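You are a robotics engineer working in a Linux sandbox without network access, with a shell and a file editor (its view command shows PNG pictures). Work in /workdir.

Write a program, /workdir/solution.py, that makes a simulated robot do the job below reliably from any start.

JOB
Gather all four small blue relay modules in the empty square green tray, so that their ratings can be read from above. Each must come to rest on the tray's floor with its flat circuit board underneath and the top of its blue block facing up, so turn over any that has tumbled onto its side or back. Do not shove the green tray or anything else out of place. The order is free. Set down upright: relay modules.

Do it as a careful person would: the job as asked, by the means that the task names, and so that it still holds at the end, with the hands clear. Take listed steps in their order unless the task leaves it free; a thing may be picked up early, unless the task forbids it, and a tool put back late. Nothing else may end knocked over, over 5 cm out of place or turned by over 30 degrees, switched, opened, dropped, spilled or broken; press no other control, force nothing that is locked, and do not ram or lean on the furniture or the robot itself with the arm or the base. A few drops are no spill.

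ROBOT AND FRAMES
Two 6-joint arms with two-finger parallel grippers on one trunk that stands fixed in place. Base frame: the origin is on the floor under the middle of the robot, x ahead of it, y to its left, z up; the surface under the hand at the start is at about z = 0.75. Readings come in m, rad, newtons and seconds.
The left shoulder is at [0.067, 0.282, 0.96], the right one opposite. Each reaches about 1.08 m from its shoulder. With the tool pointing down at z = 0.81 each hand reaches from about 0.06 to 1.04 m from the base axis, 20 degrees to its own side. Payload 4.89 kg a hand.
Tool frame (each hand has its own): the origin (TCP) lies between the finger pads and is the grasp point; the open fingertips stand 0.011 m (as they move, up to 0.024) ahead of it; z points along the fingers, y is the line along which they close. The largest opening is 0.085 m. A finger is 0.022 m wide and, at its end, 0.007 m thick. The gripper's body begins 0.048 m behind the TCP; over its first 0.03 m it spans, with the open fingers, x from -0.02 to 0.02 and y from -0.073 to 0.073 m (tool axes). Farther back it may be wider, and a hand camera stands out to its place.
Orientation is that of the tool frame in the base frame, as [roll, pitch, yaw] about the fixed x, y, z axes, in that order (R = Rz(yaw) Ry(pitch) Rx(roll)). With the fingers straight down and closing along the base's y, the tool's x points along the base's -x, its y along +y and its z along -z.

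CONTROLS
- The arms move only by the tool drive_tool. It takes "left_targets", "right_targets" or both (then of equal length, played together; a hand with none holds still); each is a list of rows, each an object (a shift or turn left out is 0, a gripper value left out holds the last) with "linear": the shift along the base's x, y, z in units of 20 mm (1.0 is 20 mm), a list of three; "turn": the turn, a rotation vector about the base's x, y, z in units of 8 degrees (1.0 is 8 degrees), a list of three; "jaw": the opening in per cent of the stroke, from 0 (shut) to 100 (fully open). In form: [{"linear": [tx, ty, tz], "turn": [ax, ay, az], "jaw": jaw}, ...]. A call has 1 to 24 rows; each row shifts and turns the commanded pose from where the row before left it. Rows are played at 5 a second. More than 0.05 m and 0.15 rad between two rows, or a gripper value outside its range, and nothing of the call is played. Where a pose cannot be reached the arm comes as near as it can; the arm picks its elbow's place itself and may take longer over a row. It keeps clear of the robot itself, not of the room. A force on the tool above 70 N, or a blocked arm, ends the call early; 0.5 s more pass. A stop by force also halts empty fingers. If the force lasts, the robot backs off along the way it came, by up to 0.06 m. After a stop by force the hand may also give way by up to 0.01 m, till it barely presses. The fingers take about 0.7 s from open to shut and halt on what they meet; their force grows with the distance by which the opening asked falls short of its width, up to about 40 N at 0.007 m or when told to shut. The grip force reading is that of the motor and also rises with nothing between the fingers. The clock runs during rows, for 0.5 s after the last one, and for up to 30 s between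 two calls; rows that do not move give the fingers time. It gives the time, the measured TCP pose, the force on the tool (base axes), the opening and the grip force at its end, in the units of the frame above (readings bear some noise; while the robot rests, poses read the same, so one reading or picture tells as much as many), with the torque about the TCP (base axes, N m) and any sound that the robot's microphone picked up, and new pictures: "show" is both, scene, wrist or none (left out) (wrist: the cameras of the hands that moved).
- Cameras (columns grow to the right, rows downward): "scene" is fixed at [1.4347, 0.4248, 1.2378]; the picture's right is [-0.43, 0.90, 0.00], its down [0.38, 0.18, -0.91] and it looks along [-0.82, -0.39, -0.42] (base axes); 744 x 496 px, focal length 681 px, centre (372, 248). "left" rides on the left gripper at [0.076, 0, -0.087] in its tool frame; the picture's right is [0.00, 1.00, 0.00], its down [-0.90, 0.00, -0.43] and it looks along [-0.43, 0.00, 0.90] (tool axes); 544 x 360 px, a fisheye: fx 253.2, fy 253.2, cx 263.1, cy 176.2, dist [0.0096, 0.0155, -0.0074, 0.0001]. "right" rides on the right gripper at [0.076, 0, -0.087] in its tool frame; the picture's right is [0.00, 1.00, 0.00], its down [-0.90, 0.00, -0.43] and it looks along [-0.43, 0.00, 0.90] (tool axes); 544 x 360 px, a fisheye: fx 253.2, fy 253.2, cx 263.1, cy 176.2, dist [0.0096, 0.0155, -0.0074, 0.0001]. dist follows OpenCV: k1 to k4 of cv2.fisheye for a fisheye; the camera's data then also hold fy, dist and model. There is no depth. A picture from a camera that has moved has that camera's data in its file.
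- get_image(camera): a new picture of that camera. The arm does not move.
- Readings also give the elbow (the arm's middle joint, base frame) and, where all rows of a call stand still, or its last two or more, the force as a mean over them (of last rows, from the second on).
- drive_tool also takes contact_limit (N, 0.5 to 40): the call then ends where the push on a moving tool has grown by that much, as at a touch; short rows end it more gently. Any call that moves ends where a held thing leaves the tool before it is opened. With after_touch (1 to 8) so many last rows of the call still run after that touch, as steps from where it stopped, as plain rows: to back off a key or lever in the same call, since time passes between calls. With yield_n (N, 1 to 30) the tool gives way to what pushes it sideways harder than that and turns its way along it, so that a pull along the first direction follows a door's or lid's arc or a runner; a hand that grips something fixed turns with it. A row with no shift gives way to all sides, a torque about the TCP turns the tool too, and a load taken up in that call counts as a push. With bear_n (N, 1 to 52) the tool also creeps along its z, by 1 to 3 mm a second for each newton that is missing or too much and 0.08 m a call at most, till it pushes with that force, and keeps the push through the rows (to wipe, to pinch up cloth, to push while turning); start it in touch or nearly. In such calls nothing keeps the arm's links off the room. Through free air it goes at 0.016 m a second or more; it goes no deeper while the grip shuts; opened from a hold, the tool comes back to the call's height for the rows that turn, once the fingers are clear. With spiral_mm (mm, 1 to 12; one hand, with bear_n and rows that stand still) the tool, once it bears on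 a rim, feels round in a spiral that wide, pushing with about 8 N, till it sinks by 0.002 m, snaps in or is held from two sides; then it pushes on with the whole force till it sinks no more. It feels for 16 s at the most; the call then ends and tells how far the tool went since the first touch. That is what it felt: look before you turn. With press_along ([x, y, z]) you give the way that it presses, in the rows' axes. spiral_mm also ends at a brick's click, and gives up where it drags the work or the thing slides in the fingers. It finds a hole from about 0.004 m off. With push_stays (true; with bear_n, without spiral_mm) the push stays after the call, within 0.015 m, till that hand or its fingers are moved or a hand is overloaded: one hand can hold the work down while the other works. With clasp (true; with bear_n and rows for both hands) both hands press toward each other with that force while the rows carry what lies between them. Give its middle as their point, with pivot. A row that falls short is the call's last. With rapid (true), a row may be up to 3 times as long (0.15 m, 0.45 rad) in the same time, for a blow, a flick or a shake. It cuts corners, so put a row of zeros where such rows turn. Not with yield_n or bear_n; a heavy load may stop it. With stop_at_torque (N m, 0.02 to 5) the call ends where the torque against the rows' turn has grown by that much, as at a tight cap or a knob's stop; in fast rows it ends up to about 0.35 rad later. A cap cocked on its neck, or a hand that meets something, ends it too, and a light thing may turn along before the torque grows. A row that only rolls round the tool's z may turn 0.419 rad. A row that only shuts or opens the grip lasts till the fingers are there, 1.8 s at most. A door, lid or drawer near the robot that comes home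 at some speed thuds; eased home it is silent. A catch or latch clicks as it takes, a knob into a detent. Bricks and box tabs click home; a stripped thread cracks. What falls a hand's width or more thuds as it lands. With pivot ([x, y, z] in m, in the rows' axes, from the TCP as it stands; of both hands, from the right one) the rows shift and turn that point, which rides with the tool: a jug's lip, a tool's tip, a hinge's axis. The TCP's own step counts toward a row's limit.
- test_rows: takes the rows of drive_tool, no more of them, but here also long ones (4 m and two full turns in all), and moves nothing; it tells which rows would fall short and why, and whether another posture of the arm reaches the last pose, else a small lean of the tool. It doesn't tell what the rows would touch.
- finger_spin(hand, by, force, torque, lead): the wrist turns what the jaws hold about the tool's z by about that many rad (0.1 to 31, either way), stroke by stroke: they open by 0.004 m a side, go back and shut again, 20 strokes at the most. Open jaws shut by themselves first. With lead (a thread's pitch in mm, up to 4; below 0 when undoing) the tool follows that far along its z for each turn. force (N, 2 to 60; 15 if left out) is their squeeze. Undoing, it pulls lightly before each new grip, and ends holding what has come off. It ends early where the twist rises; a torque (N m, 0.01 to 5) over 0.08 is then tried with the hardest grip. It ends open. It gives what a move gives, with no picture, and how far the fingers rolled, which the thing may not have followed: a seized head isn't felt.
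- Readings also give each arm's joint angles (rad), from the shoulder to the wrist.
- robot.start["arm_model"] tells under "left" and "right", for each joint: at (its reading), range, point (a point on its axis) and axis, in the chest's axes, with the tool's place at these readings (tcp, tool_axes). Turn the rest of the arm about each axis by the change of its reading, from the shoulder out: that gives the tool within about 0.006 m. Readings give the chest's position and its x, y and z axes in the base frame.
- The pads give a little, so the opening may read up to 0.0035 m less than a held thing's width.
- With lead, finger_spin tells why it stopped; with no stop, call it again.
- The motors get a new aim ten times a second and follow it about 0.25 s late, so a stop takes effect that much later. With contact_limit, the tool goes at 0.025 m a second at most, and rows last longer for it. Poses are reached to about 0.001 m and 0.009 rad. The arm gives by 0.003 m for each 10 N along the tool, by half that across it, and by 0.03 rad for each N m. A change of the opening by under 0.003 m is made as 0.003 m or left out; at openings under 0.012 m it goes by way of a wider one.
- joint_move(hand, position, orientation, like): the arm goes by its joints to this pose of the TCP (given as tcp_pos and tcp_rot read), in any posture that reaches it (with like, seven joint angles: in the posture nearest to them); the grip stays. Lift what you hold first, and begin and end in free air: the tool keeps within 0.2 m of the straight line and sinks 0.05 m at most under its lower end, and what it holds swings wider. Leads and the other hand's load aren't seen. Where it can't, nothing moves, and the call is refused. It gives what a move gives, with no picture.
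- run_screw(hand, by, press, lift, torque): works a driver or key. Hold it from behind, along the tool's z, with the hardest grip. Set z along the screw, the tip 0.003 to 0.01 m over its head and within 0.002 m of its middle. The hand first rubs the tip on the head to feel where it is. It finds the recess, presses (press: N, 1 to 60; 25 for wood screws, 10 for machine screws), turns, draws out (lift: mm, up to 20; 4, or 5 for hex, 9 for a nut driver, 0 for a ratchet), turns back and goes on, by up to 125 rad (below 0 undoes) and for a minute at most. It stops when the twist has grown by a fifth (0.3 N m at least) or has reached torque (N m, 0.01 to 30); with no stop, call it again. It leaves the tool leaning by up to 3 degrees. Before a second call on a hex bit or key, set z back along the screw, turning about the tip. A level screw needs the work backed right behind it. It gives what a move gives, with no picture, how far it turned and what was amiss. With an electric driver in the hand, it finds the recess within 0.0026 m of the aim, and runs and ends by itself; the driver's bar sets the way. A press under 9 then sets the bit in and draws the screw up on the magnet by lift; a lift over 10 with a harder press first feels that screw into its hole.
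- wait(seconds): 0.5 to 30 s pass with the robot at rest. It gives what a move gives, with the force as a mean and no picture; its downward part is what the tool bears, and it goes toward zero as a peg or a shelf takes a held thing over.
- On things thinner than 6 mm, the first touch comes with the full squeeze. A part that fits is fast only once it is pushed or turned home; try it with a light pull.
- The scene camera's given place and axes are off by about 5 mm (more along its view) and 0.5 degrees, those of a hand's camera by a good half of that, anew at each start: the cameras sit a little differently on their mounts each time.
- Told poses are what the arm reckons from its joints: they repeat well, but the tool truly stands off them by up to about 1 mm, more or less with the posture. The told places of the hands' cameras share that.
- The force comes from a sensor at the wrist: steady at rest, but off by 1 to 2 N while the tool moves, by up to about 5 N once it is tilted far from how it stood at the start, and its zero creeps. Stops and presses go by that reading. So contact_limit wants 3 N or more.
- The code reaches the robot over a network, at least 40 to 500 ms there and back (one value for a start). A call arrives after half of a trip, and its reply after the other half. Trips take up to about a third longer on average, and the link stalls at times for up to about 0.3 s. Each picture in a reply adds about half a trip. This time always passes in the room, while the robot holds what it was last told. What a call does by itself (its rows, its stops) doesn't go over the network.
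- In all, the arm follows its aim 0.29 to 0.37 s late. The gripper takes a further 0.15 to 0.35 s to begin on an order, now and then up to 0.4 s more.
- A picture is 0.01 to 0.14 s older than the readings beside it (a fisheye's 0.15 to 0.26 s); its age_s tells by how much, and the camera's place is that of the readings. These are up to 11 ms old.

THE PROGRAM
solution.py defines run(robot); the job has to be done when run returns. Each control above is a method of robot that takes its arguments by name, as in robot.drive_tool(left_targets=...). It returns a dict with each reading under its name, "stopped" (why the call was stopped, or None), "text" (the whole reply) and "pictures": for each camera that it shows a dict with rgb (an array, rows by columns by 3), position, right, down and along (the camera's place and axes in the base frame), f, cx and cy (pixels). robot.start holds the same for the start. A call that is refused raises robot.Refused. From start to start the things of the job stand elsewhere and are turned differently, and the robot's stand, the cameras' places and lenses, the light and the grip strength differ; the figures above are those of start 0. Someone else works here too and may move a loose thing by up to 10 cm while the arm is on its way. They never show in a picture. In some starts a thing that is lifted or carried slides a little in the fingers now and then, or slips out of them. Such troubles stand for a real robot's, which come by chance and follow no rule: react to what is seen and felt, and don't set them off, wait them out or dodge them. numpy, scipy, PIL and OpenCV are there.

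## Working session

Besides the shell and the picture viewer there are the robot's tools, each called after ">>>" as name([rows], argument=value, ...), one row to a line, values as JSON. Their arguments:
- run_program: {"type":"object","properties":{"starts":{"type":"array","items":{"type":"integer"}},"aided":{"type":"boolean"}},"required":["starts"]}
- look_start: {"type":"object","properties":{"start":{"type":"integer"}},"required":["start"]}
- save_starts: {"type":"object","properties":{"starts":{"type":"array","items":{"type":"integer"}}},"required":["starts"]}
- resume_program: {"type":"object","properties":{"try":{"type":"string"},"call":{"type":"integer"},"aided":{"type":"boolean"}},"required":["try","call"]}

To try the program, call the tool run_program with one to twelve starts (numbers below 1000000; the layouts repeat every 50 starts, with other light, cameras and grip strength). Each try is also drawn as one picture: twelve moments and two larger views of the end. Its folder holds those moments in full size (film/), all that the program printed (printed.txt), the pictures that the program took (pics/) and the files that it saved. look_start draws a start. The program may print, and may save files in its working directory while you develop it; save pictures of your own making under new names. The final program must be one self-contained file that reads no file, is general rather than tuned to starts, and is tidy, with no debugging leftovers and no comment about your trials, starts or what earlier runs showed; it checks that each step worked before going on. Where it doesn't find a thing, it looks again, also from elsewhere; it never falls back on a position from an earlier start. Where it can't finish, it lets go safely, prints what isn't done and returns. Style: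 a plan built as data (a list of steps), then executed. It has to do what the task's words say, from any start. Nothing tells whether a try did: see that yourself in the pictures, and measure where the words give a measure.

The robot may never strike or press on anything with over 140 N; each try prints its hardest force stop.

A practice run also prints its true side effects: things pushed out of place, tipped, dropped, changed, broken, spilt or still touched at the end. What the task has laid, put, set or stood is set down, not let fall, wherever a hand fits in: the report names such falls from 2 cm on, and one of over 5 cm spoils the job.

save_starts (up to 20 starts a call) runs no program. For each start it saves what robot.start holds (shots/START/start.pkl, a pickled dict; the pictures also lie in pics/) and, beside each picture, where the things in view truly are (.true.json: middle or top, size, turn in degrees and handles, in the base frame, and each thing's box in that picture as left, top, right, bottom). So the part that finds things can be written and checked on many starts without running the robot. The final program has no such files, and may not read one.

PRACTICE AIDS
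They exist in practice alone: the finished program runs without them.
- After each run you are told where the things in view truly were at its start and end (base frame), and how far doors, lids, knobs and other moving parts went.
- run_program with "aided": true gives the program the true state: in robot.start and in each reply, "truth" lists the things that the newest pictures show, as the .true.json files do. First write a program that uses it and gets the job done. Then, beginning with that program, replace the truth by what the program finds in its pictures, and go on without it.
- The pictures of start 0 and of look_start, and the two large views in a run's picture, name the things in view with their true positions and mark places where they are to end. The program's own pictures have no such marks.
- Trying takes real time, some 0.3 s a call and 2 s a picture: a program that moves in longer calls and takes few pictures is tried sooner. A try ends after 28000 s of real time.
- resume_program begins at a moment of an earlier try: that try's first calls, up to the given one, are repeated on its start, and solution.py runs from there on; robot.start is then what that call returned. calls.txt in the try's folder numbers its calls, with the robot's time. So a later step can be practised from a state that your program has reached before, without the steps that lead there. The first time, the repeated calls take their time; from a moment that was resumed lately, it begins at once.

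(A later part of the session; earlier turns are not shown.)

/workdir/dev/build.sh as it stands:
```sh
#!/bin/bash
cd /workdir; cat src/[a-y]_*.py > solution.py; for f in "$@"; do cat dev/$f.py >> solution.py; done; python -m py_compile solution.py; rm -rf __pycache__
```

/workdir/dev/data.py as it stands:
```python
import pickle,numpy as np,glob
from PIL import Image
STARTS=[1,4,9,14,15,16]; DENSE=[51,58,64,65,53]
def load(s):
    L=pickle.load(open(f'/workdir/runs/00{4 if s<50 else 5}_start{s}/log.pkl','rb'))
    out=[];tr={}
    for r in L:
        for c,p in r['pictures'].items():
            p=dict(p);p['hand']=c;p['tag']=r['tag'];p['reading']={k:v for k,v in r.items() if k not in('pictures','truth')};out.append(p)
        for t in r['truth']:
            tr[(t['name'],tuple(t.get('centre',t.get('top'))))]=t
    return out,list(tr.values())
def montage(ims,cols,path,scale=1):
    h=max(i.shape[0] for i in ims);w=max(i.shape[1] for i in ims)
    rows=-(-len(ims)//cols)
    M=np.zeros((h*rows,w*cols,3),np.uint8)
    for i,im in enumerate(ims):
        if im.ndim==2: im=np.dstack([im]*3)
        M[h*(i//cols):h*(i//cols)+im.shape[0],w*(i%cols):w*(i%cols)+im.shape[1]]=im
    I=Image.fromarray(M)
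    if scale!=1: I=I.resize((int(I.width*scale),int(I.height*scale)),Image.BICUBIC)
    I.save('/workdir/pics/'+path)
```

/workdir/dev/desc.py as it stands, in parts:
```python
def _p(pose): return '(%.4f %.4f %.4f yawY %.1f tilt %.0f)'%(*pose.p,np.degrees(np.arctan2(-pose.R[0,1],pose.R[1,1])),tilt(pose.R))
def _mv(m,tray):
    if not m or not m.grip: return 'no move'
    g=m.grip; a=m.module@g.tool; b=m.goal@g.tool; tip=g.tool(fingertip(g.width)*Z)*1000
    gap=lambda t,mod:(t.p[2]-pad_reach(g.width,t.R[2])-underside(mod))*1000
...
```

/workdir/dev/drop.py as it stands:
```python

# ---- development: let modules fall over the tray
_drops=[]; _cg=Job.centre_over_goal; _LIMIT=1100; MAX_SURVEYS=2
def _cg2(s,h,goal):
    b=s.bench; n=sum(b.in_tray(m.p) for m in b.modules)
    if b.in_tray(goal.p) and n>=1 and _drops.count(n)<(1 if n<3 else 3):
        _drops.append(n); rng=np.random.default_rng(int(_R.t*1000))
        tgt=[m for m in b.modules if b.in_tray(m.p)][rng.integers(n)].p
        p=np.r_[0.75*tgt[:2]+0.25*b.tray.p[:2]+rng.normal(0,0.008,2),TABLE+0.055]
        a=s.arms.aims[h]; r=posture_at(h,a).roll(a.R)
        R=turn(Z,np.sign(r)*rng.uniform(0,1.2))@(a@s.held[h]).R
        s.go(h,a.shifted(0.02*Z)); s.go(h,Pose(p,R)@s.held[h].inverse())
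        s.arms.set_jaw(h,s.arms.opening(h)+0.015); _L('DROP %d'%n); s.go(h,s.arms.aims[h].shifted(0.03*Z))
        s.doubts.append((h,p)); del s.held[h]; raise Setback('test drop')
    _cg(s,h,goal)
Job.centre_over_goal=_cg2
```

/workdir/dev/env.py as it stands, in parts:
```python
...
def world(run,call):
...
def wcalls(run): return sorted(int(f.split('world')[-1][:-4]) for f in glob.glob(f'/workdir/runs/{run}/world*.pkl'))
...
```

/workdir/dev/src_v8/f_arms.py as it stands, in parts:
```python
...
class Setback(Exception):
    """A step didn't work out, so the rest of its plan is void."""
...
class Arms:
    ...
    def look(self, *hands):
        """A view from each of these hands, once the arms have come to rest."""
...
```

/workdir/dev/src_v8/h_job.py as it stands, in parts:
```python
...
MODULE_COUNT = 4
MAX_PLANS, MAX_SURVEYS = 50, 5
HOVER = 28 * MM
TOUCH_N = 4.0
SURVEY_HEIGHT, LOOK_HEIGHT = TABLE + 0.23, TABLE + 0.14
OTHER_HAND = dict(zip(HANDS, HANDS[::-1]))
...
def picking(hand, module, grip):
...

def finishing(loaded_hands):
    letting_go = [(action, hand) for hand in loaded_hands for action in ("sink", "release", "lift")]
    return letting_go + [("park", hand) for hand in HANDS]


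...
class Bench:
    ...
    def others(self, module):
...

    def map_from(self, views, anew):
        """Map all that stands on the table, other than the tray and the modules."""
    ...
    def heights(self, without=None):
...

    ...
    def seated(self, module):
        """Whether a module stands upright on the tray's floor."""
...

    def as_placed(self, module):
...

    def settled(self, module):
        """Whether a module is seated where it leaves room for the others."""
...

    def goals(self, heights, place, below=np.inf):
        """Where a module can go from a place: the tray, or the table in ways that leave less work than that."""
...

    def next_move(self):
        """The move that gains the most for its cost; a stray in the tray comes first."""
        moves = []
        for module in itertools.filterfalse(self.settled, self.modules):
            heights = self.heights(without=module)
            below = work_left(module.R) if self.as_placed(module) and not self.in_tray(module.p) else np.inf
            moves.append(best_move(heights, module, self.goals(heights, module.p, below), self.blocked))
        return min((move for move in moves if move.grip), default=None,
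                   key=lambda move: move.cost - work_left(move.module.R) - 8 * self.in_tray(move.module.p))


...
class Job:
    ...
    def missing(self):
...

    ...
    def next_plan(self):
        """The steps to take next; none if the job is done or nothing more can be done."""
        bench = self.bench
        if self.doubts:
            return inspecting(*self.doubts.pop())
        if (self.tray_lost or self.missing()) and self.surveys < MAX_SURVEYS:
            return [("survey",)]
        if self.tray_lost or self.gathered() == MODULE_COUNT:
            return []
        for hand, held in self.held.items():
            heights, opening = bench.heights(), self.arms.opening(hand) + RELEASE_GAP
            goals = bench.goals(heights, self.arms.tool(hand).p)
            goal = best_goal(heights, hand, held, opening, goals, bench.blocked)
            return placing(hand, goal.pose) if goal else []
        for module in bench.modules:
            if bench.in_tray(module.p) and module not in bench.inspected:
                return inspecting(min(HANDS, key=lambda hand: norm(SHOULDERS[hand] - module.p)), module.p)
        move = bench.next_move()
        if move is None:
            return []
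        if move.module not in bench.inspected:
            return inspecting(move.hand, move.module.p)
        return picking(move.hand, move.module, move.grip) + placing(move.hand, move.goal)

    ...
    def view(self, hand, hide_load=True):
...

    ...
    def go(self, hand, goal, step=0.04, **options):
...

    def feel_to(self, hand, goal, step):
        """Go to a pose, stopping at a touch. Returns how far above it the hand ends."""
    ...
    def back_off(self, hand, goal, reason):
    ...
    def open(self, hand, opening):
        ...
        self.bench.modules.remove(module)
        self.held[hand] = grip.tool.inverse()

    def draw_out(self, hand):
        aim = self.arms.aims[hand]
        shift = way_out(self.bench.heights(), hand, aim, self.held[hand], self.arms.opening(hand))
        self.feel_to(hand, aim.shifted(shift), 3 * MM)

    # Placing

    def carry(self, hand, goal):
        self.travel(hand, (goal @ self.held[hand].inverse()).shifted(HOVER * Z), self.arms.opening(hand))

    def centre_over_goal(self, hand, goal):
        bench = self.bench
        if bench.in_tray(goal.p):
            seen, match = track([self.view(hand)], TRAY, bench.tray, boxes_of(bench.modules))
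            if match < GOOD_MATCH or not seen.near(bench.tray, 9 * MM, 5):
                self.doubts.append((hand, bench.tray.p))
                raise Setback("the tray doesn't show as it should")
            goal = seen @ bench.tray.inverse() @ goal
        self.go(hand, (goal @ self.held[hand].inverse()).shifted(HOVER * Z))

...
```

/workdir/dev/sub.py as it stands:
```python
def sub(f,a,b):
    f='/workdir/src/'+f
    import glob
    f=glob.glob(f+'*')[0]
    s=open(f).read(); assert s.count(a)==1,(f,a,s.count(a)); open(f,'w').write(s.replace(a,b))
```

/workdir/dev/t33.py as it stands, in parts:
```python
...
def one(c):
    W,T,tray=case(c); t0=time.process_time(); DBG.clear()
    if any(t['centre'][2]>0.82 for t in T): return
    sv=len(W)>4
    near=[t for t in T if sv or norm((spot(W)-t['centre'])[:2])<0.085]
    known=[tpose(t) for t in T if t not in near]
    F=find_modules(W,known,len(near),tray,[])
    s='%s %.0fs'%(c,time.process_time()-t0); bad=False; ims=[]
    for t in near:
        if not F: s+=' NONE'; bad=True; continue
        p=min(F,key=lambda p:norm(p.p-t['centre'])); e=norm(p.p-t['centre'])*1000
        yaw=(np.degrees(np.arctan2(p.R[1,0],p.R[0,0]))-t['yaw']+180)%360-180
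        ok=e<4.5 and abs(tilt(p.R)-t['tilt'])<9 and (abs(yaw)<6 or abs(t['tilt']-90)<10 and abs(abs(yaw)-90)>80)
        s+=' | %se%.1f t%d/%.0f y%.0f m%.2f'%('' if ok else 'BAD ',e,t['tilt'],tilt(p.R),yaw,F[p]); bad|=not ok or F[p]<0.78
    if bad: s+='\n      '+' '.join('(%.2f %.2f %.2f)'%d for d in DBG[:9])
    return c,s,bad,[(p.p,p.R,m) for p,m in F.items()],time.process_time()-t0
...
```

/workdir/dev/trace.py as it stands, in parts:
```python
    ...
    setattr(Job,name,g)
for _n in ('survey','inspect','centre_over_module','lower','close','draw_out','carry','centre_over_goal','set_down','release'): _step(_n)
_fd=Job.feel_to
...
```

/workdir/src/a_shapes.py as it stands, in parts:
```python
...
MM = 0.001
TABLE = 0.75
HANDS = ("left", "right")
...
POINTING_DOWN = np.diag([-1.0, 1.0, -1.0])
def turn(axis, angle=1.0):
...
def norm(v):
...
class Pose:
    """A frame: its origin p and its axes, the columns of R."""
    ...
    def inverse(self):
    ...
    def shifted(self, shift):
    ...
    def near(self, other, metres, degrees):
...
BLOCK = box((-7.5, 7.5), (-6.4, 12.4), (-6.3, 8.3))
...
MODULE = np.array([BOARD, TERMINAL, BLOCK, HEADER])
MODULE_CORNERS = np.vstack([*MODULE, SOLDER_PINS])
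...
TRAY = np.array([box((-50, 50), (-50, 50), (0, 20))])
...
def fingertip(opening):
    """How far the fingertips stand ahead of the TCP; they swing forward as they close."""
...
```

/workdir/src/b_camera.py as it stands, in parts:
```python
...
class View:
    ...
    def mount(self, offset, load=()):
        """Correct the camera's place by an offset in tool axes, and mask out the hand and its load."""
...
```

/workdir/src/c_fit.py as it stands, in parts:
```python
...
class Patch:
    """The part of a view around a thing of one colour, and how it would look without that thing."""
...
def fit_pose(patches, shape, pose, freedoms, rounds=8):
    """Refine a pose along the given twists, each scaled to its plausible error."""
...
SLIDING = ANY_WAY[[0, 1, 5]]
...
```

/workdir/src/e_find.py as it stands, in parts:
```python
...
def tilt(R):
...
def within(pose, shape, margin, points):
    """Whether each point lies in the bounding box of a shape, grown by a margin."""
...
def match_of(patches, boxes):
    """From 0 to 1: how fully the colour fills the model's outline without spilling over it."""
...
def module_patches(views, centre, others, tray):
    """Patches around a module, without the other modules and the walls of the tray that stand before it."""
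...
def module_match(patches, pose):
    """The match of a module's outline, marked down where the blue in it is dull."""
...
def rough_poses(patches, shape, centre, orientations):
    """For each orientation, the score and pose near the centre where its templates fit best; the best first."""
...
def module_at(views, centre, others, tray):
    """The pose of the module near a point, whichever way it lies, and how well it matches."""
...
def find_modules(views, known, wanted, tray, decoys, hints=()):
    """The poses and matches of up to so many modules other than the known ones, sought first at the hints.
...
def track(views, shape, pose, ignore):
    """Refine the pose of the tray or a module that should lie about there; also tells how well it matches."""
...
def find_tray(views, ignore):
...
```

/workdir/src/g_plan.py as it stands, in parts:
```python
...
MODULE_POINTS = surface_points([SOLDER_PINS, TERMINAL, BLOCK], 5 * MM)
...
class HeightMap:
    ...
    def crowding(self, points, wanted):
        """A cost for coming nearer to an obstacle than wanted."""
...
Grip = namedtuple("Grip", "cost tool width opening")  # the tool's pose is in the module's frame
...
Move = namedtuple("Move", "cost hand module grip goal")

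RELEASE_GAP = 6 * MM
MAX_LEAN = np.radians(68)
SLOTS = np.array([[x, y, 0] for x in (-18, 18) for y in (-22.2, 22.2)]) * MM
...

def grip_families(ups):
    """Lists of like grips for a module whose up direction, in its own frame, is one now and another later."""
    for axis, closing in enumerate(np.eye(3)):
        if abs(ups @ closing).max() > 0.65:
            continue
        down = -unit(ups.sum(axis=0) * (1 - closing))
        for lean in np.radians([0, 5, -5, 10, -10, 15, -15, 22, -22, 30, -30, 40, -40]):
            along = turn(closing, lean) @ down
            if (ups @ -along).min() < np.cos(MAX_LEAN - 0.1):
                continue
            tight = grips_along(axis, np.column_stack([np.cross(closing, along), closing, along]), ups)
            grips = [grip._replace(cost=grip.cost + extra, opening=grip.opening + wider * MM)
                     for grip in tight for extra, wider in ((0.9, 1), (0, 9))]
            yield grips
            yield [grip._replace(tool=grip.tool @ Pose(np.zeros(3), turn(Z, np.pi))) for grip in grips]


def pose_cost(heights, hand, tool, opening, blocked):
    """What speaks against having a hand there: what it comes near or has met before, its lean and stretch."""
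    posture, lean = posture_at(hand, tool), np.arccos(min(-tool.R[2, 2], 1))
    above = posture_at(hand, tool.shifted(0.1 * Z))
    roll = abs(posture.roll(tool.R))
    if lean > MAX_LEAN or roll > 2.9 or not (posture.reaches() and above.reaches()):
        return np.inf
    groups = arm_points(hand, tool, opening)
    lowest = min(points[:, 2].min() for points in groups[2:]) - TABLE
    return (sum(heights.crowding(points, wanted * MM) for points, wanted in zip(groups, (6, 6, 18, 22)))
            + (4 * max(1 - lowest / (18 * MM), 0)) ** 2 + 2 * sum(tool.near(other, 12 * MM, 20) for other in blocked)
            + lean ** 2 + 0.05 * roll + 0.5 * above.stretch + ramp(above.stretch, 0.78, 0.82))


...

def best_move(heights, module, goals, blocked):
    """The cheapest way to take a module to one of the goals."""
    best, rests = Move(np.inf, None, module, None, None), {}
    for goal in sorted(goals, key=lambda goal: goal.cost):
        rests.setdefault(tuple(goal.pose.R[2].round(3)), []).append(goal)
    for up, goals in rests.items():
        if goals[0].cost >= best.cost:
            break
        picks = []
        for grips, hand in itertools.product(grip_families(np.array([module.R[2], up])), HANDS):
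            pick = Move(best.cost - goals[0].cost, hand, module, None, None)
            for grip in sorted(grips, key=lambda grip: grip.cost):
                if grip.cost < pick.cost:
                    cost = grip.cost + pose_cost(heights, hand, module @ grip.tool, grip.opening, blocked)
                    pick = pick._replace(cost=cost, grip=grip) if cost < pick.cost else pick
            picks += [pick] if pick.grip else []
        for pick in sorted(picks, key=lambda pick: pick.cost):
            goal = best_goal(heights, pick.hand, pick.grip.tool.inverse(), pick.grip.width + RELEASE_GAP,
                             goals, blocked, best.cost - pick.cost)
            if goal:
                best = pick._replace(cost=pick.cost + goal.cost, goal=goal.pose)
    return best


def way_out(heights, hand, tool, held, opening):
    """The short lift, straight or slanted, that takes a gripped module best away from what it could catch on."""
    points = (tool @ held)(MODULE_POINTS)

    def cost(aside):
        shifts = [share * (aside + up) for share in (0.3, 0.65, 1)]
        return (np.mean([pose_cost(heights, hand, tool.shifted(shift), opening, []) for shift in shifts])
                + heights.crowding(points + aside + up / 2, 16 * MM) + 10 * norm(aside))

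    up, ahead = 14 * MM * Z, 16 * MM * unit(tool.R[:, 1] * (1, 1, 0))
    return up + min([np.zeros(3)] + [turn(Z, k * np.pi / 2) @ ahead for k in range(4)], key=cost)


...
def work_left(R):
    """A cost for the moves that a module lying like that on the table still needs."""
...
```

```bash
cd /workdir/dev && cat s_drag.py | head -60; grep -n "MOVE\|!!" ../runs/008_start66/notes.txt | cut -c1-250 | tail -22; ls ../runs/008_start66 ../runs/013_start166
```

```text
def run(robot):
    arms=Arms(robot); h='left'
    def go(t,step=0.04,**o):
        s=arms.follow({h:line(h,arms.aims[h],t,step)},**o); r=arms.reply
        print('t %.1f'%r['time_s'],r[h+'_tcp_pos'],r[h+'_contact_force'],s)
    def tr():
        r=robot.get_image(camera='scene')
        print([(t['name'][:5],t['centre'],t['yaw'],t['tilt']) for t in r['truth'] if 'centre' in t and t['name'] in('relay module','pin tray')])
    a=arms.aims[h]; arms.set_jaw(h,0); tr()
    R=min((turn(Z,np.pi/4+k*np.pi/2)@POINTING_DOWN for k in (1,3)),key=lambda R:norm(turn_between(R,a.R)))
    d=-unit(np.array([1.,1,0]))
    p=np.array([0.659,0.189,0.769+fingertip(0)])
    go(Pose(p+0.06*Z,R)); go(Pose(p+0.01*Z,R)); go(Pose(p-0.005*Z,R),1.5*MM,contact_limit=3); tr()
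    go(arms.aims[h].shifted(0.016*d),2*MM,bear_n=3); tr()
    go(arms.aims[h].shifted(0.03*Z)); tr()
    # upright one, sideways
    p=np.array([0.6016,0.1756,0.769+fingertip(0)]); d=unit(np.array([-1.,1,0])); R=turn(Z,np.pi/2)@R
    go(Pose(p+0.03*Z,R)); go(Pose(p+0.01*Z,R)); go(Pose(p-0.005*Z,R),1.5*MM,contact_limit=3); tr()
    go(arms.aims[h].shifted(0.012*d),2*MM,bear_n=3); tr()
    go(arms.aims[h].shifted(0.03*Z)); tr()
58: 221   312 MOVE (0.8062 -0.2121 0.7615 yawY -51.1 tilt 0) cost 3.41 right grip 1.43 ax 0 w 15.0 op 30.0 tip [ 0.  -7.5 -4. ] lean 0/0 camz 0.00 gaps 4.7/4.7 str 0.659/0.687 -> (0.0180 -0.0222 0.0107 yawY -0.0 tilt 0)
61: 239   352 MOVE (0.8060 -0.2121 0.7618 yawY -51.1 tilt 0) cost 3.41 right grip 1.43 ax 0 w 15.0 op 30.0 tip [ 0.  -7.5 -4. ] lean 0/0 camz 0.00 gaps 4.7/4.7 str 0.659/0.687 -> (0.0180 -0.0222 0.0107 yawY -0.0 tilt 0)
81: 274   414 MOVE (0.5708 0.0455 0.7581 yawY 41.1 tilt 94) cost 15.72 left grip 5.26 ax 1 w 30.3 op 45.3 tip [ 4.3 -2.7 -0.7] lean 57/37 camz 0.84 gaps 3.2/1.3 str 0.517/0.225 -> (0.4800 0.1600 0.7587 yawY 150.0 tilt 0)
84: 293   453 MOVE (0.5711 0.0469 0.7581 yawY 40.8 tilt 94) cost 15.72 left grip 5.26 ax 1 w 30.3 op 45.3 tip [ 4.3 -2.7 -0.7] lean 57/37 camz 0.84 gaps 3.2/1.3 str 0.515/0.225 -> (0.4800 0.1600 0.7587 yawY 150.0 tilt 0)
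99: 326   513 MOVE (0.6603 0.1892 0.7609 yawY -112.2 tilt 180) cost 41.15 left grip 3.22 ax 1 w 39.0 op 46.0 tip [-1.7  0.   1.1] lean 33/53 camz -0.54 gaps 1.2/0.9 str 0.543/0.418 -> (0.6900 0.2950 0.7581 yawY -60.0 tilt 94)
104: 336   541 !! lower: the fingers met something before they were around the module
110: 351   555 MOVE (0.6596 0.1898 0.7607 yawY -112.1 tilt 180) cost 41.78 left grip 4.20 ax 1 w 39.0 op 46.0 tip [ 0.8  0.  -2.3] lean 48/38 camz 0.74 gaps 2.5/0.7 str 0.555/0.433 -> (0.6900 0.2950 0.7581 yawY -60.0 tilt 94)
115: 361   589 !! lower: the fingers met something before they were around the module
121: 375   602 MOVE (0.6593 0.1894 0.7607 yawY -112.6 tilt 180) cost 43.30 left grip 3.05 ax 1 w 39.0 op 54.0 tip [3.5 0.  1.1] lean 33/53 camz -0.54 gaps 1.2/2.7 str 0.555/0.417 -> (0.6900 0.2950 0.7581 yawY 120.0 tilt 94)
126: 386   637 !! lower: the fingers met something before they were around the module
132: 402   651 MOVE (0.6595 0.1900 0.7614 yawY -112.2 tilt 171) cost 40.66 left grip 1.78 ax 1 w 39.0 op 54.0 tip [1.3 0.  1.8] lean 33/43 camz 0.55 gaps 1.3/1.6 str 0.549/0.427 -> (0.6900 0.2950 0.7581 yawY 120.0 tilt 94)
137: 412   686 !! lower: the fingers met something before they were around the module
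143: 427   700 MOVE (0.6595 0.1893 0.7609 yawY -112.3 tilt 180) cost 42.15 left grip 3.22 ax 1 w 39.0 op 46.0 tip [-1.7  0.   1.1] lean 33/53 camz -0.54 gaps 1.2/0.9 str 0.542/0.418 -> (0.6900 0.2950 0.7581 yawY -60.0 tilt 94)
148: 437   725 !! lower: the fingers met something before they were around the module
154: 453   739 MOVE (0.6599 0.1889 0.7612 yawY -112.4 tilt 180) cost 43.78 left grip 4.20 ax 1 w 39.0 op 46.0 tip [ 0.8  0.  -2.3] lean 48/38 camz 0.74 gaps 2.5/0.7 str 0.555/0.433 -> (0.6900 0.2950 0.7581 yawY -60.0 tilt 94)
159: 464   770 !! lower: the fingers met something before they were around the module
165: 478   783 MOVE (0.6591 0.1887 0.7612 yawY -112.7 tilt 180) cost 44.18 left grip 3.22 ax 1 w 39.0 op 46.0 tip [-1.7  0.   1.1] lean 33/53 camz -0.54 gaps 1.2/0.9 str 0.541/0.418 -> (0.6900 0.2950 0.7581 yawY -60.0 tilt 94)
170: 487   811 !! lower: the fingers met something before they were around the module
176: 501   823 MOVE (0.6603 0.1884 0.7611 yawY -112.3 tilt 180) cost 44.41 left grip 2.32 ax 1 w 39.0 op 54.0 tip [1.7 0.  1.1] lean 33/53 camz -0.54 gaps 1.2/0.9 str 0.555/0.418 -> (0.6900 0.2950 0.7581 yawY 120.0 tilt 94)
181: 513   862 !! lower: the fingers met something before they were around the module
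187: 528   876 MOVE (0.6592 0.1880 0.7609 yawY -112.5 tilt 180) cost 44.83 left grip 5.24 ax 1 w 39.0 op 46.0 tip [-3.1  0.  -5.9] lean 58/28 camz 0.85 gaps 4.9/0.2 str 0.594/0.450 -> (0.6900 0.2950 0.7581 yawY 120.0 tilt 94)
192: 539   914 !! lower: the fingers met something before they were around the module
../runs/008_start66:
calls.txt
film
film.png
log.pkl
notes.txt
pics
printed.txt
solution.py
world101.pkl
world123.pkl
world135.pkl
world162.pkl
world174.pkl
world186.pkl
world221.pkl
world239.pkl
world274.pkl
world293.pkl
world326.pkl
world351.pkl
world375.pkl
world402.pkl
world427.pkl
world453.pkl
world478.pkl
world501.pkl
world528.pkl
world84.pkl

../runs/013_start166:
calls.txt
film
film.png
log.pkl
notes.txt
pics
printed.txt
solution.py
world102.pkl
world138.pkl
world150.pkl
world199.pkl
world228.pkl
world241.pkl
world288.pkl
world317.pkl
world329.pkl
world361.pkl
world396.pkl
world84.pkl
```

```bash
cd /workdir/dev && cp -r ../src src_v9 && cat > e6.py <<'E'
from sub import sub
sub('e_','''ALL_WAYS = Rotation.from_quat([np.insert(rest, k, 1) for k in range(4)
                               for rest in itertools.product(np.tan(np.radians([-36, -18, 0, 18, 36])), repeat=3)]).as_matrix()
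SURE_MATCH, GOOD_MATCH, FAIR_MATCH, POOR_MATCH = 0.88, 0.74, 0.62, 0.5
''','''ALL_WAYS = Rotation.from_quat([np.insert(parts, k, 1) for k in range(4) for parts in
                               itertools.product(np.tan(np.radians([-36, -18, 0, 18, 36])), repeat=3)]).as_matrix()
SURE_MATCH, GOOD_MATCH, FAIR_MATCH, POOR_MATCH = 0.88, 0.72, 0.62, 0.5
''')
sub('e_','ALWAYS = False; DBG = []\n','')
sub('e_','    DBG.append((leaning_gain / flat_gain, module_match(patches, flat), match))\n','')
sub('e_','''        least = (POOR_MATCH if tray and norm(point - tray.p) < 0.09 else
''','''        least = (POOR_MATCH if over_tray(tray, point) else
''')
sub('e_','''def boxes_of(poses):''','''def over_tray(tray, point):
    return tray is not None and within(tray, TRAY, 10 * MM, np.r_[point[:2], TABLE])


def boxes_of(poses):''')
sub('e_','''def track(views, shape, pose, ignore):
    """Refine the pose of the tray or a module that should lie about there; also tells how well it matches."""
    tint_of, hollow = (greenness, True) if shape is TRAY else (blueness, False)
    patches = [Patch(view, pose.p, norm(shape).max() + 12 * MM, tint_of, ignore, hollow) for view in views]
    pose, _ = fit_pose(patches, shape, pose, SLIDING, rounds=16)
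    return pose, match_of(patches, pose(shape))
''','''def track(patches, shape, pose):
    """Refine the pose of a thing that should lie about there; also tells how well it matches."""
    pose, _ = fit_pose(patches, shape, pose, SLIDING, rounds=16)
    return pose, match_of(patches, pose(shape))


def tray_patches(views, centre, radius, modules):
    return [Patch(view, centre, radius, greenness, boxes_of(modules), outline_only=True) for view in views]
''')
sub('e_','''def find_tray(views, ignore):''','''def find_tray(views, modules):''')
sub('e_','''            patches = [Patch(view, centre, 0.12, greenness, ignore, outline_only=True) for view in showing]
            _, pose = rough_poses(patches, TRAY, centre, [turn(Z, a * np.pi / 36) for a in range(18)])[0]
            pose, match = track(showing, TRAY, Pose(np.r_[pose.p[:2], TABLE], pose.R), ignore)
''','''            headings = [turn(Z, k * np.pi / 36) for k in range(18)]
            _, pose = rough_poses(tray_patches(showing, centre, 0.12, modules), TRAY, centre, headings)[0]
            pose = Pose(np.r_[pose.p[:2], TABLE], pose.R)
            pose, match = track(tray_patches(showing, pose.p, 0.085, modules), TRAY, pose)
''')
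sub('h_','''    def in_tray(self, point):
        return self.tray is not None and within(self.tray, TRAY, 0.005, np.r_[point[:2], TABLE])
''','''    def revise(self, views, place, count):
        """Replace what was known of the modules around a place by what close views show, up to that count in all."""
        def close_by(module):
            return norm((module.p - place)[:2]) < 0.045 or self.in_tray(place) and self.in_tray(module.p)

        hints = [module.p for module in self.modules if close_by(module)]
        self.modules = [module for module in self.modules if not close_by(module)]
        found = find_modules(views, self.modules, count - len(self.modules), self.tray, self.decoys, hints)
        for module, match in found.items():
            if not close_by(module):
                self.modules.append(module)
            elif match > GOOD_MATCH or self.in_tray(module.p):
                self.modules.append(module)
                self.inspected.append(module)
        self.decoys += [hint for hint in hints if all(norm(hint - module.p) > 0.025 for module in self.modules)]

    def in_tray(self, point):
        return over_tray(self.tray, point)
''')
sub('h_','''    def view(self, hand, hide_load=True):
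        return self.mounted(self.arms.look(hand)[0], hide_load)

    def mounted(self, view, hide_load=True):
        loaded = hide_load and view.hand in self.held
        view.mount(self.mounts[view.hand], self.held[view.hand](1.3 * MODULE) if loaded else ())
''','''    def view(self, hand):
        return self.mounted(self.arms.look(hand)[0])

    def mounted(self, view):
        view.mount(self.mounts[view.hand], self.held[view.hand](1.3 * MODULE) if view.hand in self.held else ())
''')
sub('h_','''        bench.modules += find_modules(views, bench.modules, self.missing(), bench.decoys)
        bench.map_from(views, anew=True)''','''        bench.modules += find_modules(views, bench.modules, self.missing(), bench.tray, bench.decoys)
        bench.map_from(views, anew=True)''')
sub('h_','find_tray(views, boxes_of(self.bench.modules))','find_tray(views, self.bench.modules)')
sub('h_','''        for module in [module for module in bench.modules if norm((module.p - place)[:2]) < 0.045
                       or at_tray and bench.in_tray(module.p)]:
            bench.modules.remove(module)
            pose, match = module_at(views, module.p, bench.modules)
            if match > GOOD_MATCH:
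                bench.modules.append(pose)
                bench.inspected.append(pose)
            else:
                bench.decoys.append(module.p)
        bench.modules += find_modules(views, bench.modules, self.missing(), bench.decoys)
''','''        bench.revise(views, place, MODULE_COUNT - len(self.held))
''')
sub('h_','''        seen, match = track([self.view(hand)], MODULE, module, boxes_of(self.bench.others(module)))
        if match < FAIR_MATCH or not seen.near(module, 7 * MM, 8):''','''        patches = module_patches([self.view(hand)], module.p, self.bench.others(module), self.bench.tray)
        seen, match = track(patches, MODULE, module)
        if match < POOR_MATCH or not seen.near(module, 10 * MM, 8):''')
sub('h_','''            seen, match = track([self.view(hand)], TRAY, bench.tray, boxes_of(bench.modules))
            if match < GOOD_MATCH or not seen.near(bench.tray, 9 * MM, 5):''','''            seen, match = track(tray_patches([self.view(hand)], bench.tray.p, 0.085, bench.modules), TRAY, bench.tray)
            if match < GOOD_MATCH or not seen.near(bench.tray, 14 * MM, 5):''')
sub('h_','not old.near(tray, 10 * MM, 5)','not old.near(tray, 14 * MM, 5)')
E
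python e6.py; sed -i 's/; DBG.clear()//; /DBG\[:9\]/d' t33.py; grep -h "track mod" ../runs/00[678]*/notes.txt | awk '{for(i=1;i<=NF;i++) if($i=="m") print $(i+1)}' | sort -n | uniq -c | tr '\n' ' '; grep -h "track mod" ../runs/00[678]*/notes.txt | grep "m 0.[0-6]" | cut -c1-150
```

```text
      2 0.00       1 0.53       1 0.54       2 0.56       2 0.57       1 0.58       2 0.63       1 0.65       4 0.66       4 0.67       9 0.68       5 0.69       4 0.70       6 0.71       9 0.72       4 0.73       4 0.74       1 0.75       3 0.77       2 0.78       1 0.79       1 0.80       3 0.81       3 0.82       1 0.83       3 0.84       5 0.85       5 0.86       6 0.87       7 0.88       9 0.89       9 0.90      12 0.91      10 0.92       6 0.93       5 0.94      21 0.95       9 0.96      13 0.97       4 0.98  138   174    track mod d [ 0.1 -1.1 -0.1] 7.1deg m 0.57 err [ 2.9 -2.7 -0.2] yaw 135 tilt 1
 158   193    track mod d [ 0.1 -1.3  0.3] 5.1deg m 0.56 err [ 2.6 -2.7  0.2] yaw 135 tilt 1
 262   325    track mod d [ 2.7  1.8 -3.1] 5.0deg m 0.63 err [ 1.1 -3.5  1.6] yaw 135 tilt 0
 268   330    track mod d [-0.2 -0.5  0.6] 0.5deg m 0.57 err [ 1.8 -4.1  2.2] yaw 135 tilt 5
 288   348    track mod d [-0.8 -0.6  0.9] 0.1deg m 0.66 err [ 1.3 -3.9  3. ] yaw 135 tilt 5
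 367   458    track mod d [-0.2  0.3 -1.1] 5.1deg m 0.66 err [-3.  -0.8  2.7] yaw -45 tilt 2
 387   484    track mod d [-0.6  0.  -0.8] 5.4deg m 0.68 err [-3.3 -0.5  2.8] yaw -45 tilt 2
 449   562    track mod d [-0.1 -0.3 -1.2] 5.4deg m 0.69 err [-2.8 -1.2  3.3] yaw -45 tilt 2
 469   586    track mod d [-0.6  0.  -0.7] 5.6deg m 0.68 err [-3.3 -1.   4. ] yaw -45 tilt 2
 490   611    track mod d [-0.1  0.3 -1.7] 3.9deg m 0.68 err [-2.7 -0.4  2.5] yaw -45 tilt 2
 512   637    track mod d [-0.   0.4 -1.9] 4.8deg m 0.69 err [-2.6  0.5  2.3] yaw -45 tilt 2
 553   687    track mod d [-0.2  0.3 -2.1] 4.6deg m 0.65 err [-2.2 -0.5  2.7] yaw -46 tilt 2
 575   715    track mod d [-0.   0.6 -2.5] 3.9deg m 0.68 err [-2.4 -0.5  2.7] yaw -45 tilt 2
 595   740    track mod d [-0.2  0.7 -2.4] 4.3deg m 0.68 err [-1.9  0.3  2.3] yaw -45 tilt 2
 636   792    track mod d [-0.4 -0.1 -1.6] 5.6deg m 0.68 err [-2.8 -0.2  3. ] yaw -45 tilt 2
 423   734    track mod d [ 0.5 -1.6  0.3] 0.1deg m 0.58 err [-0.6  1.4  0.6] yaw -73 tilt 94
 117   185    track mod d [-0.5 -1.2  1.2] 1.6deg m 0.56 err [1.2 0.7 1.1] yaw 135 tilt 0
 137   210    track mod d [-0.  -0.8 -0.5] 0.6deg m 0.53 err [1.3 0.3 1.1] yaw 135 tilt 1
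 157   236    track mod d [-0.  -1.8  0.1] 0.5deg m 0.54 err [1.5 0.4 1.1] yaw 135 tilt 1
 561   921    track mod d [7.1 3.2 0.2] 3.1deg m 0.69 err [ 4.1  1.8 -0.1] yaw -149 tilt 4
 110   153    track mod d [ 0.9  0.8 -1.6] 4.8deg m 0.67 err [ 0.5 -0.1 -1.4] yaw -63 tilt 0
 465   658    track mod d [-1.3 -0.3  2.7] 7.4deg m 0.63 err [-1.7 -0.5  3.2] yaw -51 tilt 0
 471   667    track mod d [-4.1 -3.9  4.7] 11.2deg m 0.66 err [-6.  -5.3  7.8] yaw -46 tilt 7
 489   688    track mod d [12.6  6.4 -5.2] 2.2deg m 0.69 err [-5.5 -3.3  3.8] yaw -60 tilt 28
 501   703    track mod d [11.4  5.9 -5.1] 1.9deg m 0.68 err [-5.9 -2.7  3.9] yaw -60 tilt 28
 513   717    track mod d [13.2  6.7 -5.6] 2.8deg m 0.69 err [-4.2 -2.1  3.2] yaw -60 tilt 28
 519   724    track mod d [-8.5 -9.8  5.8] 2.8deg m 0.68 err [-11.4 -13.6   9.7] yaw -46 tilt 25
 531   737    track mod d [14.5  8.3 -6.4] 3.0deg m 0.67 err [-4.1 -1.8  3.6] yaw -60 tilt 28
 537   744    track mod d [-6.9 -9.   4.8] 2.9deg m 0.66 err [-10.3 -11.9   8.6] yaw -45 tilt 25
 549   757    track mod d [13.7  6.6 -6. ] 2.4deg m 0.67 err [-4.7 -3.3  3.9] yaw -60 tilt 28
 561   769    track mod d [13.   6.2 -5.7] 2.6deg m 0.68 err [-4.2 -2.9  3.9] yaw -60 tilt 28
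 573   783    track mod d [11.8  8.  -5.8] 2.1deg m 0.67 err [-5.1 -3.   4.2] yaw -60 tilt 28
 107   166    track mod d [1.1 4.  0. ] 0.9deg m 0.00 err [37.2 64.5 -0.3] yaw 170 tilt 0
 107   130    track mod d [3.  1.3 0. ] 3.1deg m 0.00 err [-40.9 -26.5  -0.3] yaw 112 tilt 0
```

```bash
cd /workdir/dev && cat > e7.py <<'E'
from sub import sub
sub('h_','''        if match < POOR_MATCH or not seen.near(module, 10 * MM, 8):
            self.doubts.append((hand, module.p))
            raise Setback("the module is no longer where it was")
''','''        if match < POOR_MATCH or not seen.near(module, 10 * MM, 8):
            self.back_off(hand, module @ grip.tool, "the module doesn't show where it was")
''')
sub('h_','''                self.doubts.append((hand, bench.tray.p))
                raise Setback("the tray doesn't show as it should")
''','''                self.back_off(hand, goal @ self.held[hand].inverse(), "the tray doesn't show where it was")
''')
sub('g_','''    return (sum(heights.crowding(points, wanted * MM) for points, wanted in zip(groups, (6, 6, 18, 22)))
            + (4 * max(1 - lowest / (18 * MM), 0)) ** 2 + 2 * sum(tool.near(other, 12 * MM, 20) for other in blocked)
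''','''    crowding = [heights.crowding(points, wanted * MM) for points, wanted in zip(groups, (6, 6, 18, 22))]
    return (sum(max(cost, 3 * cost - 8) for cost in crowding)
            + (4 * max(1 - lowest / (18 * MM), 0)) ** 2 + 2 * sum(tool.near(other, 12 * MM, 20) for other in blocked)
''')
sub('g_','''def grip_families(ups):''','''def grip_families(ups, leans=(0, 5, -5, 10, -10, 15, -15, 22, -22, 30, -30, 40, -40)):''')
sub('g_','''np.radians([0, 5, -5, 10, -10, 15, -15, 22, -22, 30, -30, 40, -40]):''','''np.radians(leans):''')
sub('g_','''def best_move(heights, module, goals, blocked):''','''def best_picks(heights, module, families, blocked, bound):
    """For each hand and family of grips, the cheapest way under the bound to pick a module up; the best first."""
    picks = []
    for grips, hand in itertools.product(families, HANDS):
        pick = Move(bound, hand, module, None, None)
        for grip in sorted(grips, key=lambda grip: grip.cost):
            if grip.cost < pick.cost:
                cost = grip.cost + pose_cost(heights, hand, module @ grip.tool, grip.opening, blocked)
                pick = pick._replace(cost=cost, grip=grip) if cost < pick.cost else pick
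        picks += [pick] if pick.grip else []
    return sorted(picks, key=lambda pick: pick.cost)


def best_move(heights, module, goals, blocked):''')
sub('g_','''        picks = []
        for grips, hand in itertools.product(grip_families(np.array([module.R[2], up])), HANDS):
            pick = Move(best.cost - goals[0].cost, hand, module, None, None)
            for grip in sorted(grips, key=lambda grip: grip.cost):
                if grip.cost < pick.cost:
                    cost = grip.cost + pose_cost(heights, hand, module @ grip.tool, grip.opening, blocked)
                    pick = pick._replace(cost=cost, grip=grip) if cost < pick.cost else pick
            picks += [pick] if pick.grip else []
        for pick in sorted(picks, key=lambda pick: pick.cost):
''','''        families = grip_families(np.array([module.R[2], up]))
        for pick in best_picks(heights, module, families, blocked, best.cost - goals[0].cost):
''')
sub('g_','''def way_out(''','''def best_slide(heights, module, goals, blocked):
    """The cheapest way to draw a hemmed-in module, under the shut fingertips, to where it can be gripped.

    The cost includes the move that follows; the grip has no width.
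    """
    core, slides = module(MODULE_POINTS * (0.65, 0.85, 0.65)), []
    families = list(grip_families(module.R[[2, 2]], leans=[0]))
    top = np.r_[module(BLOCK).mean(axis=0)[:2], module(MODULE_CORNERS)[:, 2].max()]
    for way in (turn(Z, k * np.pi / 8) @ X for k in range(16)):
        tools = [Pose(top + aside * MM * way + fingertip(0) * Z, turn(Z, k * np.pi / 8) @ POINTING_DOWN)
                 for aside in (0, 4, 8) for k in range(16)]
        presses = [Grip(100 * norm((tool.p - top)[:2]), module.inverse() @ tool.shifted(-PRESS_DEPTH * Z), 0, 0)
                   for tool in tools]
        for press in best_picks(heights, module, [presses], blocked, 12)[:1]:
            for shift in np.outer(np.arange(8, 41, 8) * MM, way):
                if heights.crowding(core + shift, MM) > 0:
                    break
                slides += [press._replace(cost=(press.cost + 50 * norm(shift), pick.cost), goal=pick.module)
                           for pick in best_picks(heights, module.shifted(shift), families, [], 12)[:1]]
    if not slides:
        return Move(np.inf, None, module, None, None)
    slide = min(slides, key=lambda slide: sum(slide.cost))
    return slide._replace(cost=3 + slide.cost[0] + best_move(heights, slide.goal, goals, blocked).cost)


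def way_out(''')
sub('g_','''RELEASE_GAP = 6 * MM
''','''RELEASE_GAP, PRESS_DEPTH = 6 * MM, 3 * MM
''')
E
python e7.py; cat > t39.py <<'E'
from env import *
B=world('008_start66',326)
for m in B.modules: print(_p(B.tray.inverse()@m))
for m in B.modules:
    if B.in_tray(m.p) and not B.settled(m):
        H=B.heights(without=m); G=B.goals(H,m.p)
        t=time.time(); mv=best_move(H,m,G,[]); print(_mv(mv,B.tray),time.time()-t)
        t=time.time(); mv=best_slide(H,m,G,[]); print(_mv(mv,B.tray),time.time()-t)
        if mv.grip: print(_mv(best_move(H,mv.goal,G,[]),B.tray))
E
export OMP_NUM_THREADS=1; python t39.py
```

```text
(0.0126 0.0293 0.0109 yawY -67.5 tilt 180)
(-0.0191 -0.0213 0.0106 yawY -0.3 tilt 0)
(0.0169 -0.0231 0.0104 yawY -0.6 tilt 0)
(-0.0959 -0.1180 0.0087 yawY -166.6 tilt 0)
(0.6603 0.1892 0.7609 yawY -112.2 tilt 180) cost 61.35 left grip 5.13 ax 1 w 39.0 op 46.0 tip [ 1.   0.  -2.3] lean 43/43 camz 0.68 gaps 3.1/-0.3 str 0.551/0.426 -> (0.6900 0.2950 0.7581 yawY -60.0 tilt 94) 5.1674964427948
(0.6603 0.1892 0.7609 yawY -112.2 tilt 180) cost 37.75 left grip 0.40 ax 1 w 0.0 op 0.0 tip [-1.5 -0.7 -5.7] lean 0/0 camz 0.00 gaps 14.0/14.0 str 0.533/0.518 -> (0.0012 0.0180 0.0109 yawY -67.5 tilt 180) 9.294764041900635
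(0.6443 0.1892 0.7609 yawY -112.2 tilt 180) cost 33.20 left grip 0.39 ax 1 w 39.0 op 54.0 tip [0. 0. 2.] lean 0/0 camz -0.00 gaps 6.3/6.3 str 0.518/0.532 -> (0.6900 0.2950 0.7583 yawY -0.0 tilt 180)
```

```bash
cd /workdir/dev && cat > e8.py <<'E'
from sub import sub
s=open('/workdir/src/g_plan.py').read()
a=s.index('def best_slide'); b=s.index('def way_out')
s=s[:a]+'''def best_slide(heights, module, goals, blocked):
    """The cheapest way to draw a hemmed-in module, under the shut fingertips, to where it is easy to grip.

    Its grip has no width, and its cost includes that of the move to one of the goals.
    """
    points, core = module(MODULE_POINTS), module(MODULE_POINTS * (0.65, 0.85, 0.65))
    middle = module(BLOCK).mean(axis=0)[:2]
    pressed = np.r_[middle, points[norm(points[:, :2] - middle) < 12 * MM, 2].max() + fingertip(0) - PRESS_DEPTH]
    turns = [turn(Z, k * np.pi / 8) for k in range(16)]
    from_above = list(grip_families(module.R[[2, 2]], leans=[0]))
    best, bound = None, 20.0
    for way in (R @ X for R in turns):
        presses = [Grip(0.1 * aside, module.inverse() @ Pose(pressed + aside * MM * way, R @ POINTING_DOWN), 0, 0)
                   for aside in (0, 4, 8) for R in turns]
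        shifts = list(itertools.takewhile(lambda shift: heights.crowding(core + shift, MM) == 0,
                                          np.outer(np.arange(8, 41, 8) * MM, way)))
        for press, shift in itertools.product(best_picks(heights, module, [presses], blocked, bound)[:1], shifts):
            slide = press._replace(cost=3 + press.cost + 50 * norm(shift), goal=module.shifted(shift))
            for pick in best_picks(heights, slide.goal, from_above, [], bound - slide.cost)[:1]:
                best, bound = slide, slide.cost + pick.cost
    onward = best and best_move(heights, best.goal, goals, blocked)
    return onward and best._replace(cost=best.cost + onward.cost)


'''+s[b:]
open('/workdir/src/g_plan.py','w').write(s)
sub('g_','''    """The cheapest way to take a module to one of the goals."""
    best, rests = Move(np.inf, None, module, None, None), {}
''','''    """The cheapest way to take a module to one of the goals, if there is one."""
    best, bound, rests = None, np.inf, {}
''')
sub('g_','''        if goals[0].cost >= best.cost:''','''        if goals[0].cost >= bound:''')
sub('g_','''blocked, best.cost - goals[0].cost):''','''blocked, bound - goals[0].cost):''')
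sub('g_','''                             goals, blocked, best.cost - pick.cost)
            if goal:
                best = pick._replace(cost=pick.cost + goal.cost, goal=goal.pose)
''','''                             goals, blocked, bound - pick.cost)
            if goal:
                bound = pick.cost + goal.cost
                best = pick._replace(cost=bound, goal=goal.pose)
''')
sub('h_','''        """The move that gains the most for its cost; a stray in the tray comes first."""
        moves = []
        for module in itertools.filterfalse(self.settled, self.modules):
            heights = self.heights(without=module)
            below = work_left(module.R) if self.as_placed(module) and not self.in_tray(module.p) else np.inf
            moves.append(best_move(heights, module, self.goals(heights, module.p, below), self.blocked))
        return min((move for move in moves if move.grip), default=None,
                   key=lambda move: move.cost - work_left(move.module.R) - 8 * self.in_tray(move.module.p))
''','''        """The move that gains the most for its cost; a stray in the tray comes first, above all a tumbled one."""
        moves = []
        for module in itertools.filterfalse(self.settled, self.modules):
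            heights, stray, work = self.heights(without=module), self.in_tray(module.p), work_left(module.R)
            goals = self.goals(heights, module.p, work if self.as_placed(module) and not stray else np.inf)
            gain = work + stray * (6 if self.seated(module) else 20)
            for search in (best_move, best_slide) if stray else (best_move,):
                move = search(heights, module, goals, self.blocked)
                moves += [move._replace(cost=move.cost - gain)] if move else []
        return min(moves, key=lambda move: move.cost, default=None)
''')
sub('h_','''def finishing(loaded_hands):''','''def sliding(hand, module, press, goal):
    return [("park", OTHER_HAND[hand]),
            ("travel", hand, (module @ press.tool).shifted(HOVER * Z), 30 * MM),
            ("centre_over_module", hand, module, press),
            ("open", hand, 0),
            ("touch", hand),
            ("drag", hand, goal.p - module.p),
            ("lift", hand),
            ("inspect", hand, goal.p)]


def finishing(loaded_hands):''')
sub('h_','''        return picking(move.hand''','''        if move.grip.width == 0:
            return sliding(move.hand, move.module, move.grip, move.goal)
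        return picking(move.hand''')
sub('h_','''    # Placing
''','''    # Sliding

    def touch(self, hand):
        """Lower the shut fingers until they meet the module's top, at about the height at which it was seen."""
        goal = self.arms.aims[hand].shifted(-HOVER * Z)
        self.bench.blocked.append(goal)  # should the module not follow, another way will be tried
        if not MM < self.feel_to(hand, goal.shifted(-7 * MM * Z), 1.5 * MM) < 16 * MM:
            self.back_off(hand, goal, "the fingertips didn't meet the module's top")

    def drag(self, hand, shift):
        self.go(hand, self.arms.aims[hand].shifted(shift), 2 * MM, bear_n=DRAG_N)

    # Placing
''')
sub('h_','TOUCH_N = 4.0\n','TOUCH_N, DRAG_N = 4.0, 3.0\n')
sub('h_','MAX_PLANS, MAX_SURVEYS = 50, 5','MAX_PLANS, MAX_SURVEYS = 100, 6')
E
python e8.py; sed -i "s/'set_down','release'): _step/'set_down','release','touch','drag'): _step/" trace.py; sed -i 's/if mv.grip:/if mv:/' t39.py; export OMP_NUM_THREADS=1; python t39.py
cat > t40.py <<'E'
from env import *
from multiprocessing import Pool
def one(a):
    run,c=a
    B=world(run,c); st=[m for m in B.modules if B.in_tray(m.p) and not B.seated(m)]
    if not st: return
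    B.modules=[m for m in B.modules if B.in_tray(m.p)]
    t=time.process_time(); mv=B.next_move()
    return '%s %d %.0fs %s\n    %s'%(run,c,time.process_time()-t,' '.join('(%.0f %.0f %.0f t%.0f)'%(*(B.tray.inverse()@m).p*1000,tilt(m.R)) for m in B.modules),_mv(mv,B.tray)[20:])
if __name__=='__main__':
    A=[(r.split('/')[-1],c) for r in sorted(glob.glob('/workdir/runs/013*')) for c in wcalls(r.split('/')[-1])]
    for r in Pool(2).map(one,A,1):
        if r: print(r)
E
timeout 560 python t40.py
```

```text
(0.0126 0.0293 0.0109 yawY -67.5 tilt 180)
(-0.0191 -0.0213 0.0106 yawY -0.3 tilt 0)
(0.0169 -0.0231 0.0104 yawY -0.6 tilt 0)
(-0.0959 -0.1180 0.0087 yawY -166.6 tilt 0)
(0.6603 0.1892 0.7609 yawY -112.2 tilt 180) cost 61.35 left grip 5.13 ax 1 w 39.0 op 46.0 tip [ 1.   0.  -2.3] lean 43/43 camz 0.68 gaps 3.1/-0.3 str 0.551/0.426 -> (0.6900 0.2950 0.7581 yawY -60.0 tilt 94) 5.201085805892944
(0.6603 0.1892 0.7609 yawY -112.2 tilt 180) cost 37.75 left grip 0.40 ax 1 w 0.0 op 0.0 tip [-1.5 -0.7 -5.7] lean 0/0 camz 0.00 gaps 14.0/14.0 str 0.533/0.518 -> (0.0012 0.0180 0.0109 yawY -67.5 tilt 180) 7.675025224685669
(0.6443 0.1892 0.7609 yawY -112.2 tilt 180) cost 33.20 left grip 0.39 ax 1 w 39.0 op 54.0 tip [0. 0. 2.] lean 0/0 camz -0.00 gaps 6.3/6.3 str 0.518/0.532 -> (0.6900 0.2950 0.7583 yawY -0.0 tilt 180)
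```

```bash
cd /workdir/dev && sed -i 's/_LIMIT=1100; MAX_SURVEYS=2/_LIMIT=1500; MAX_SURVEYS=3/; s/(1 if n<3 else 3)/(1 if n<3 else 2)/' drop.py && ./build.sh desc trace drop rec
```

```text
(no output)
```

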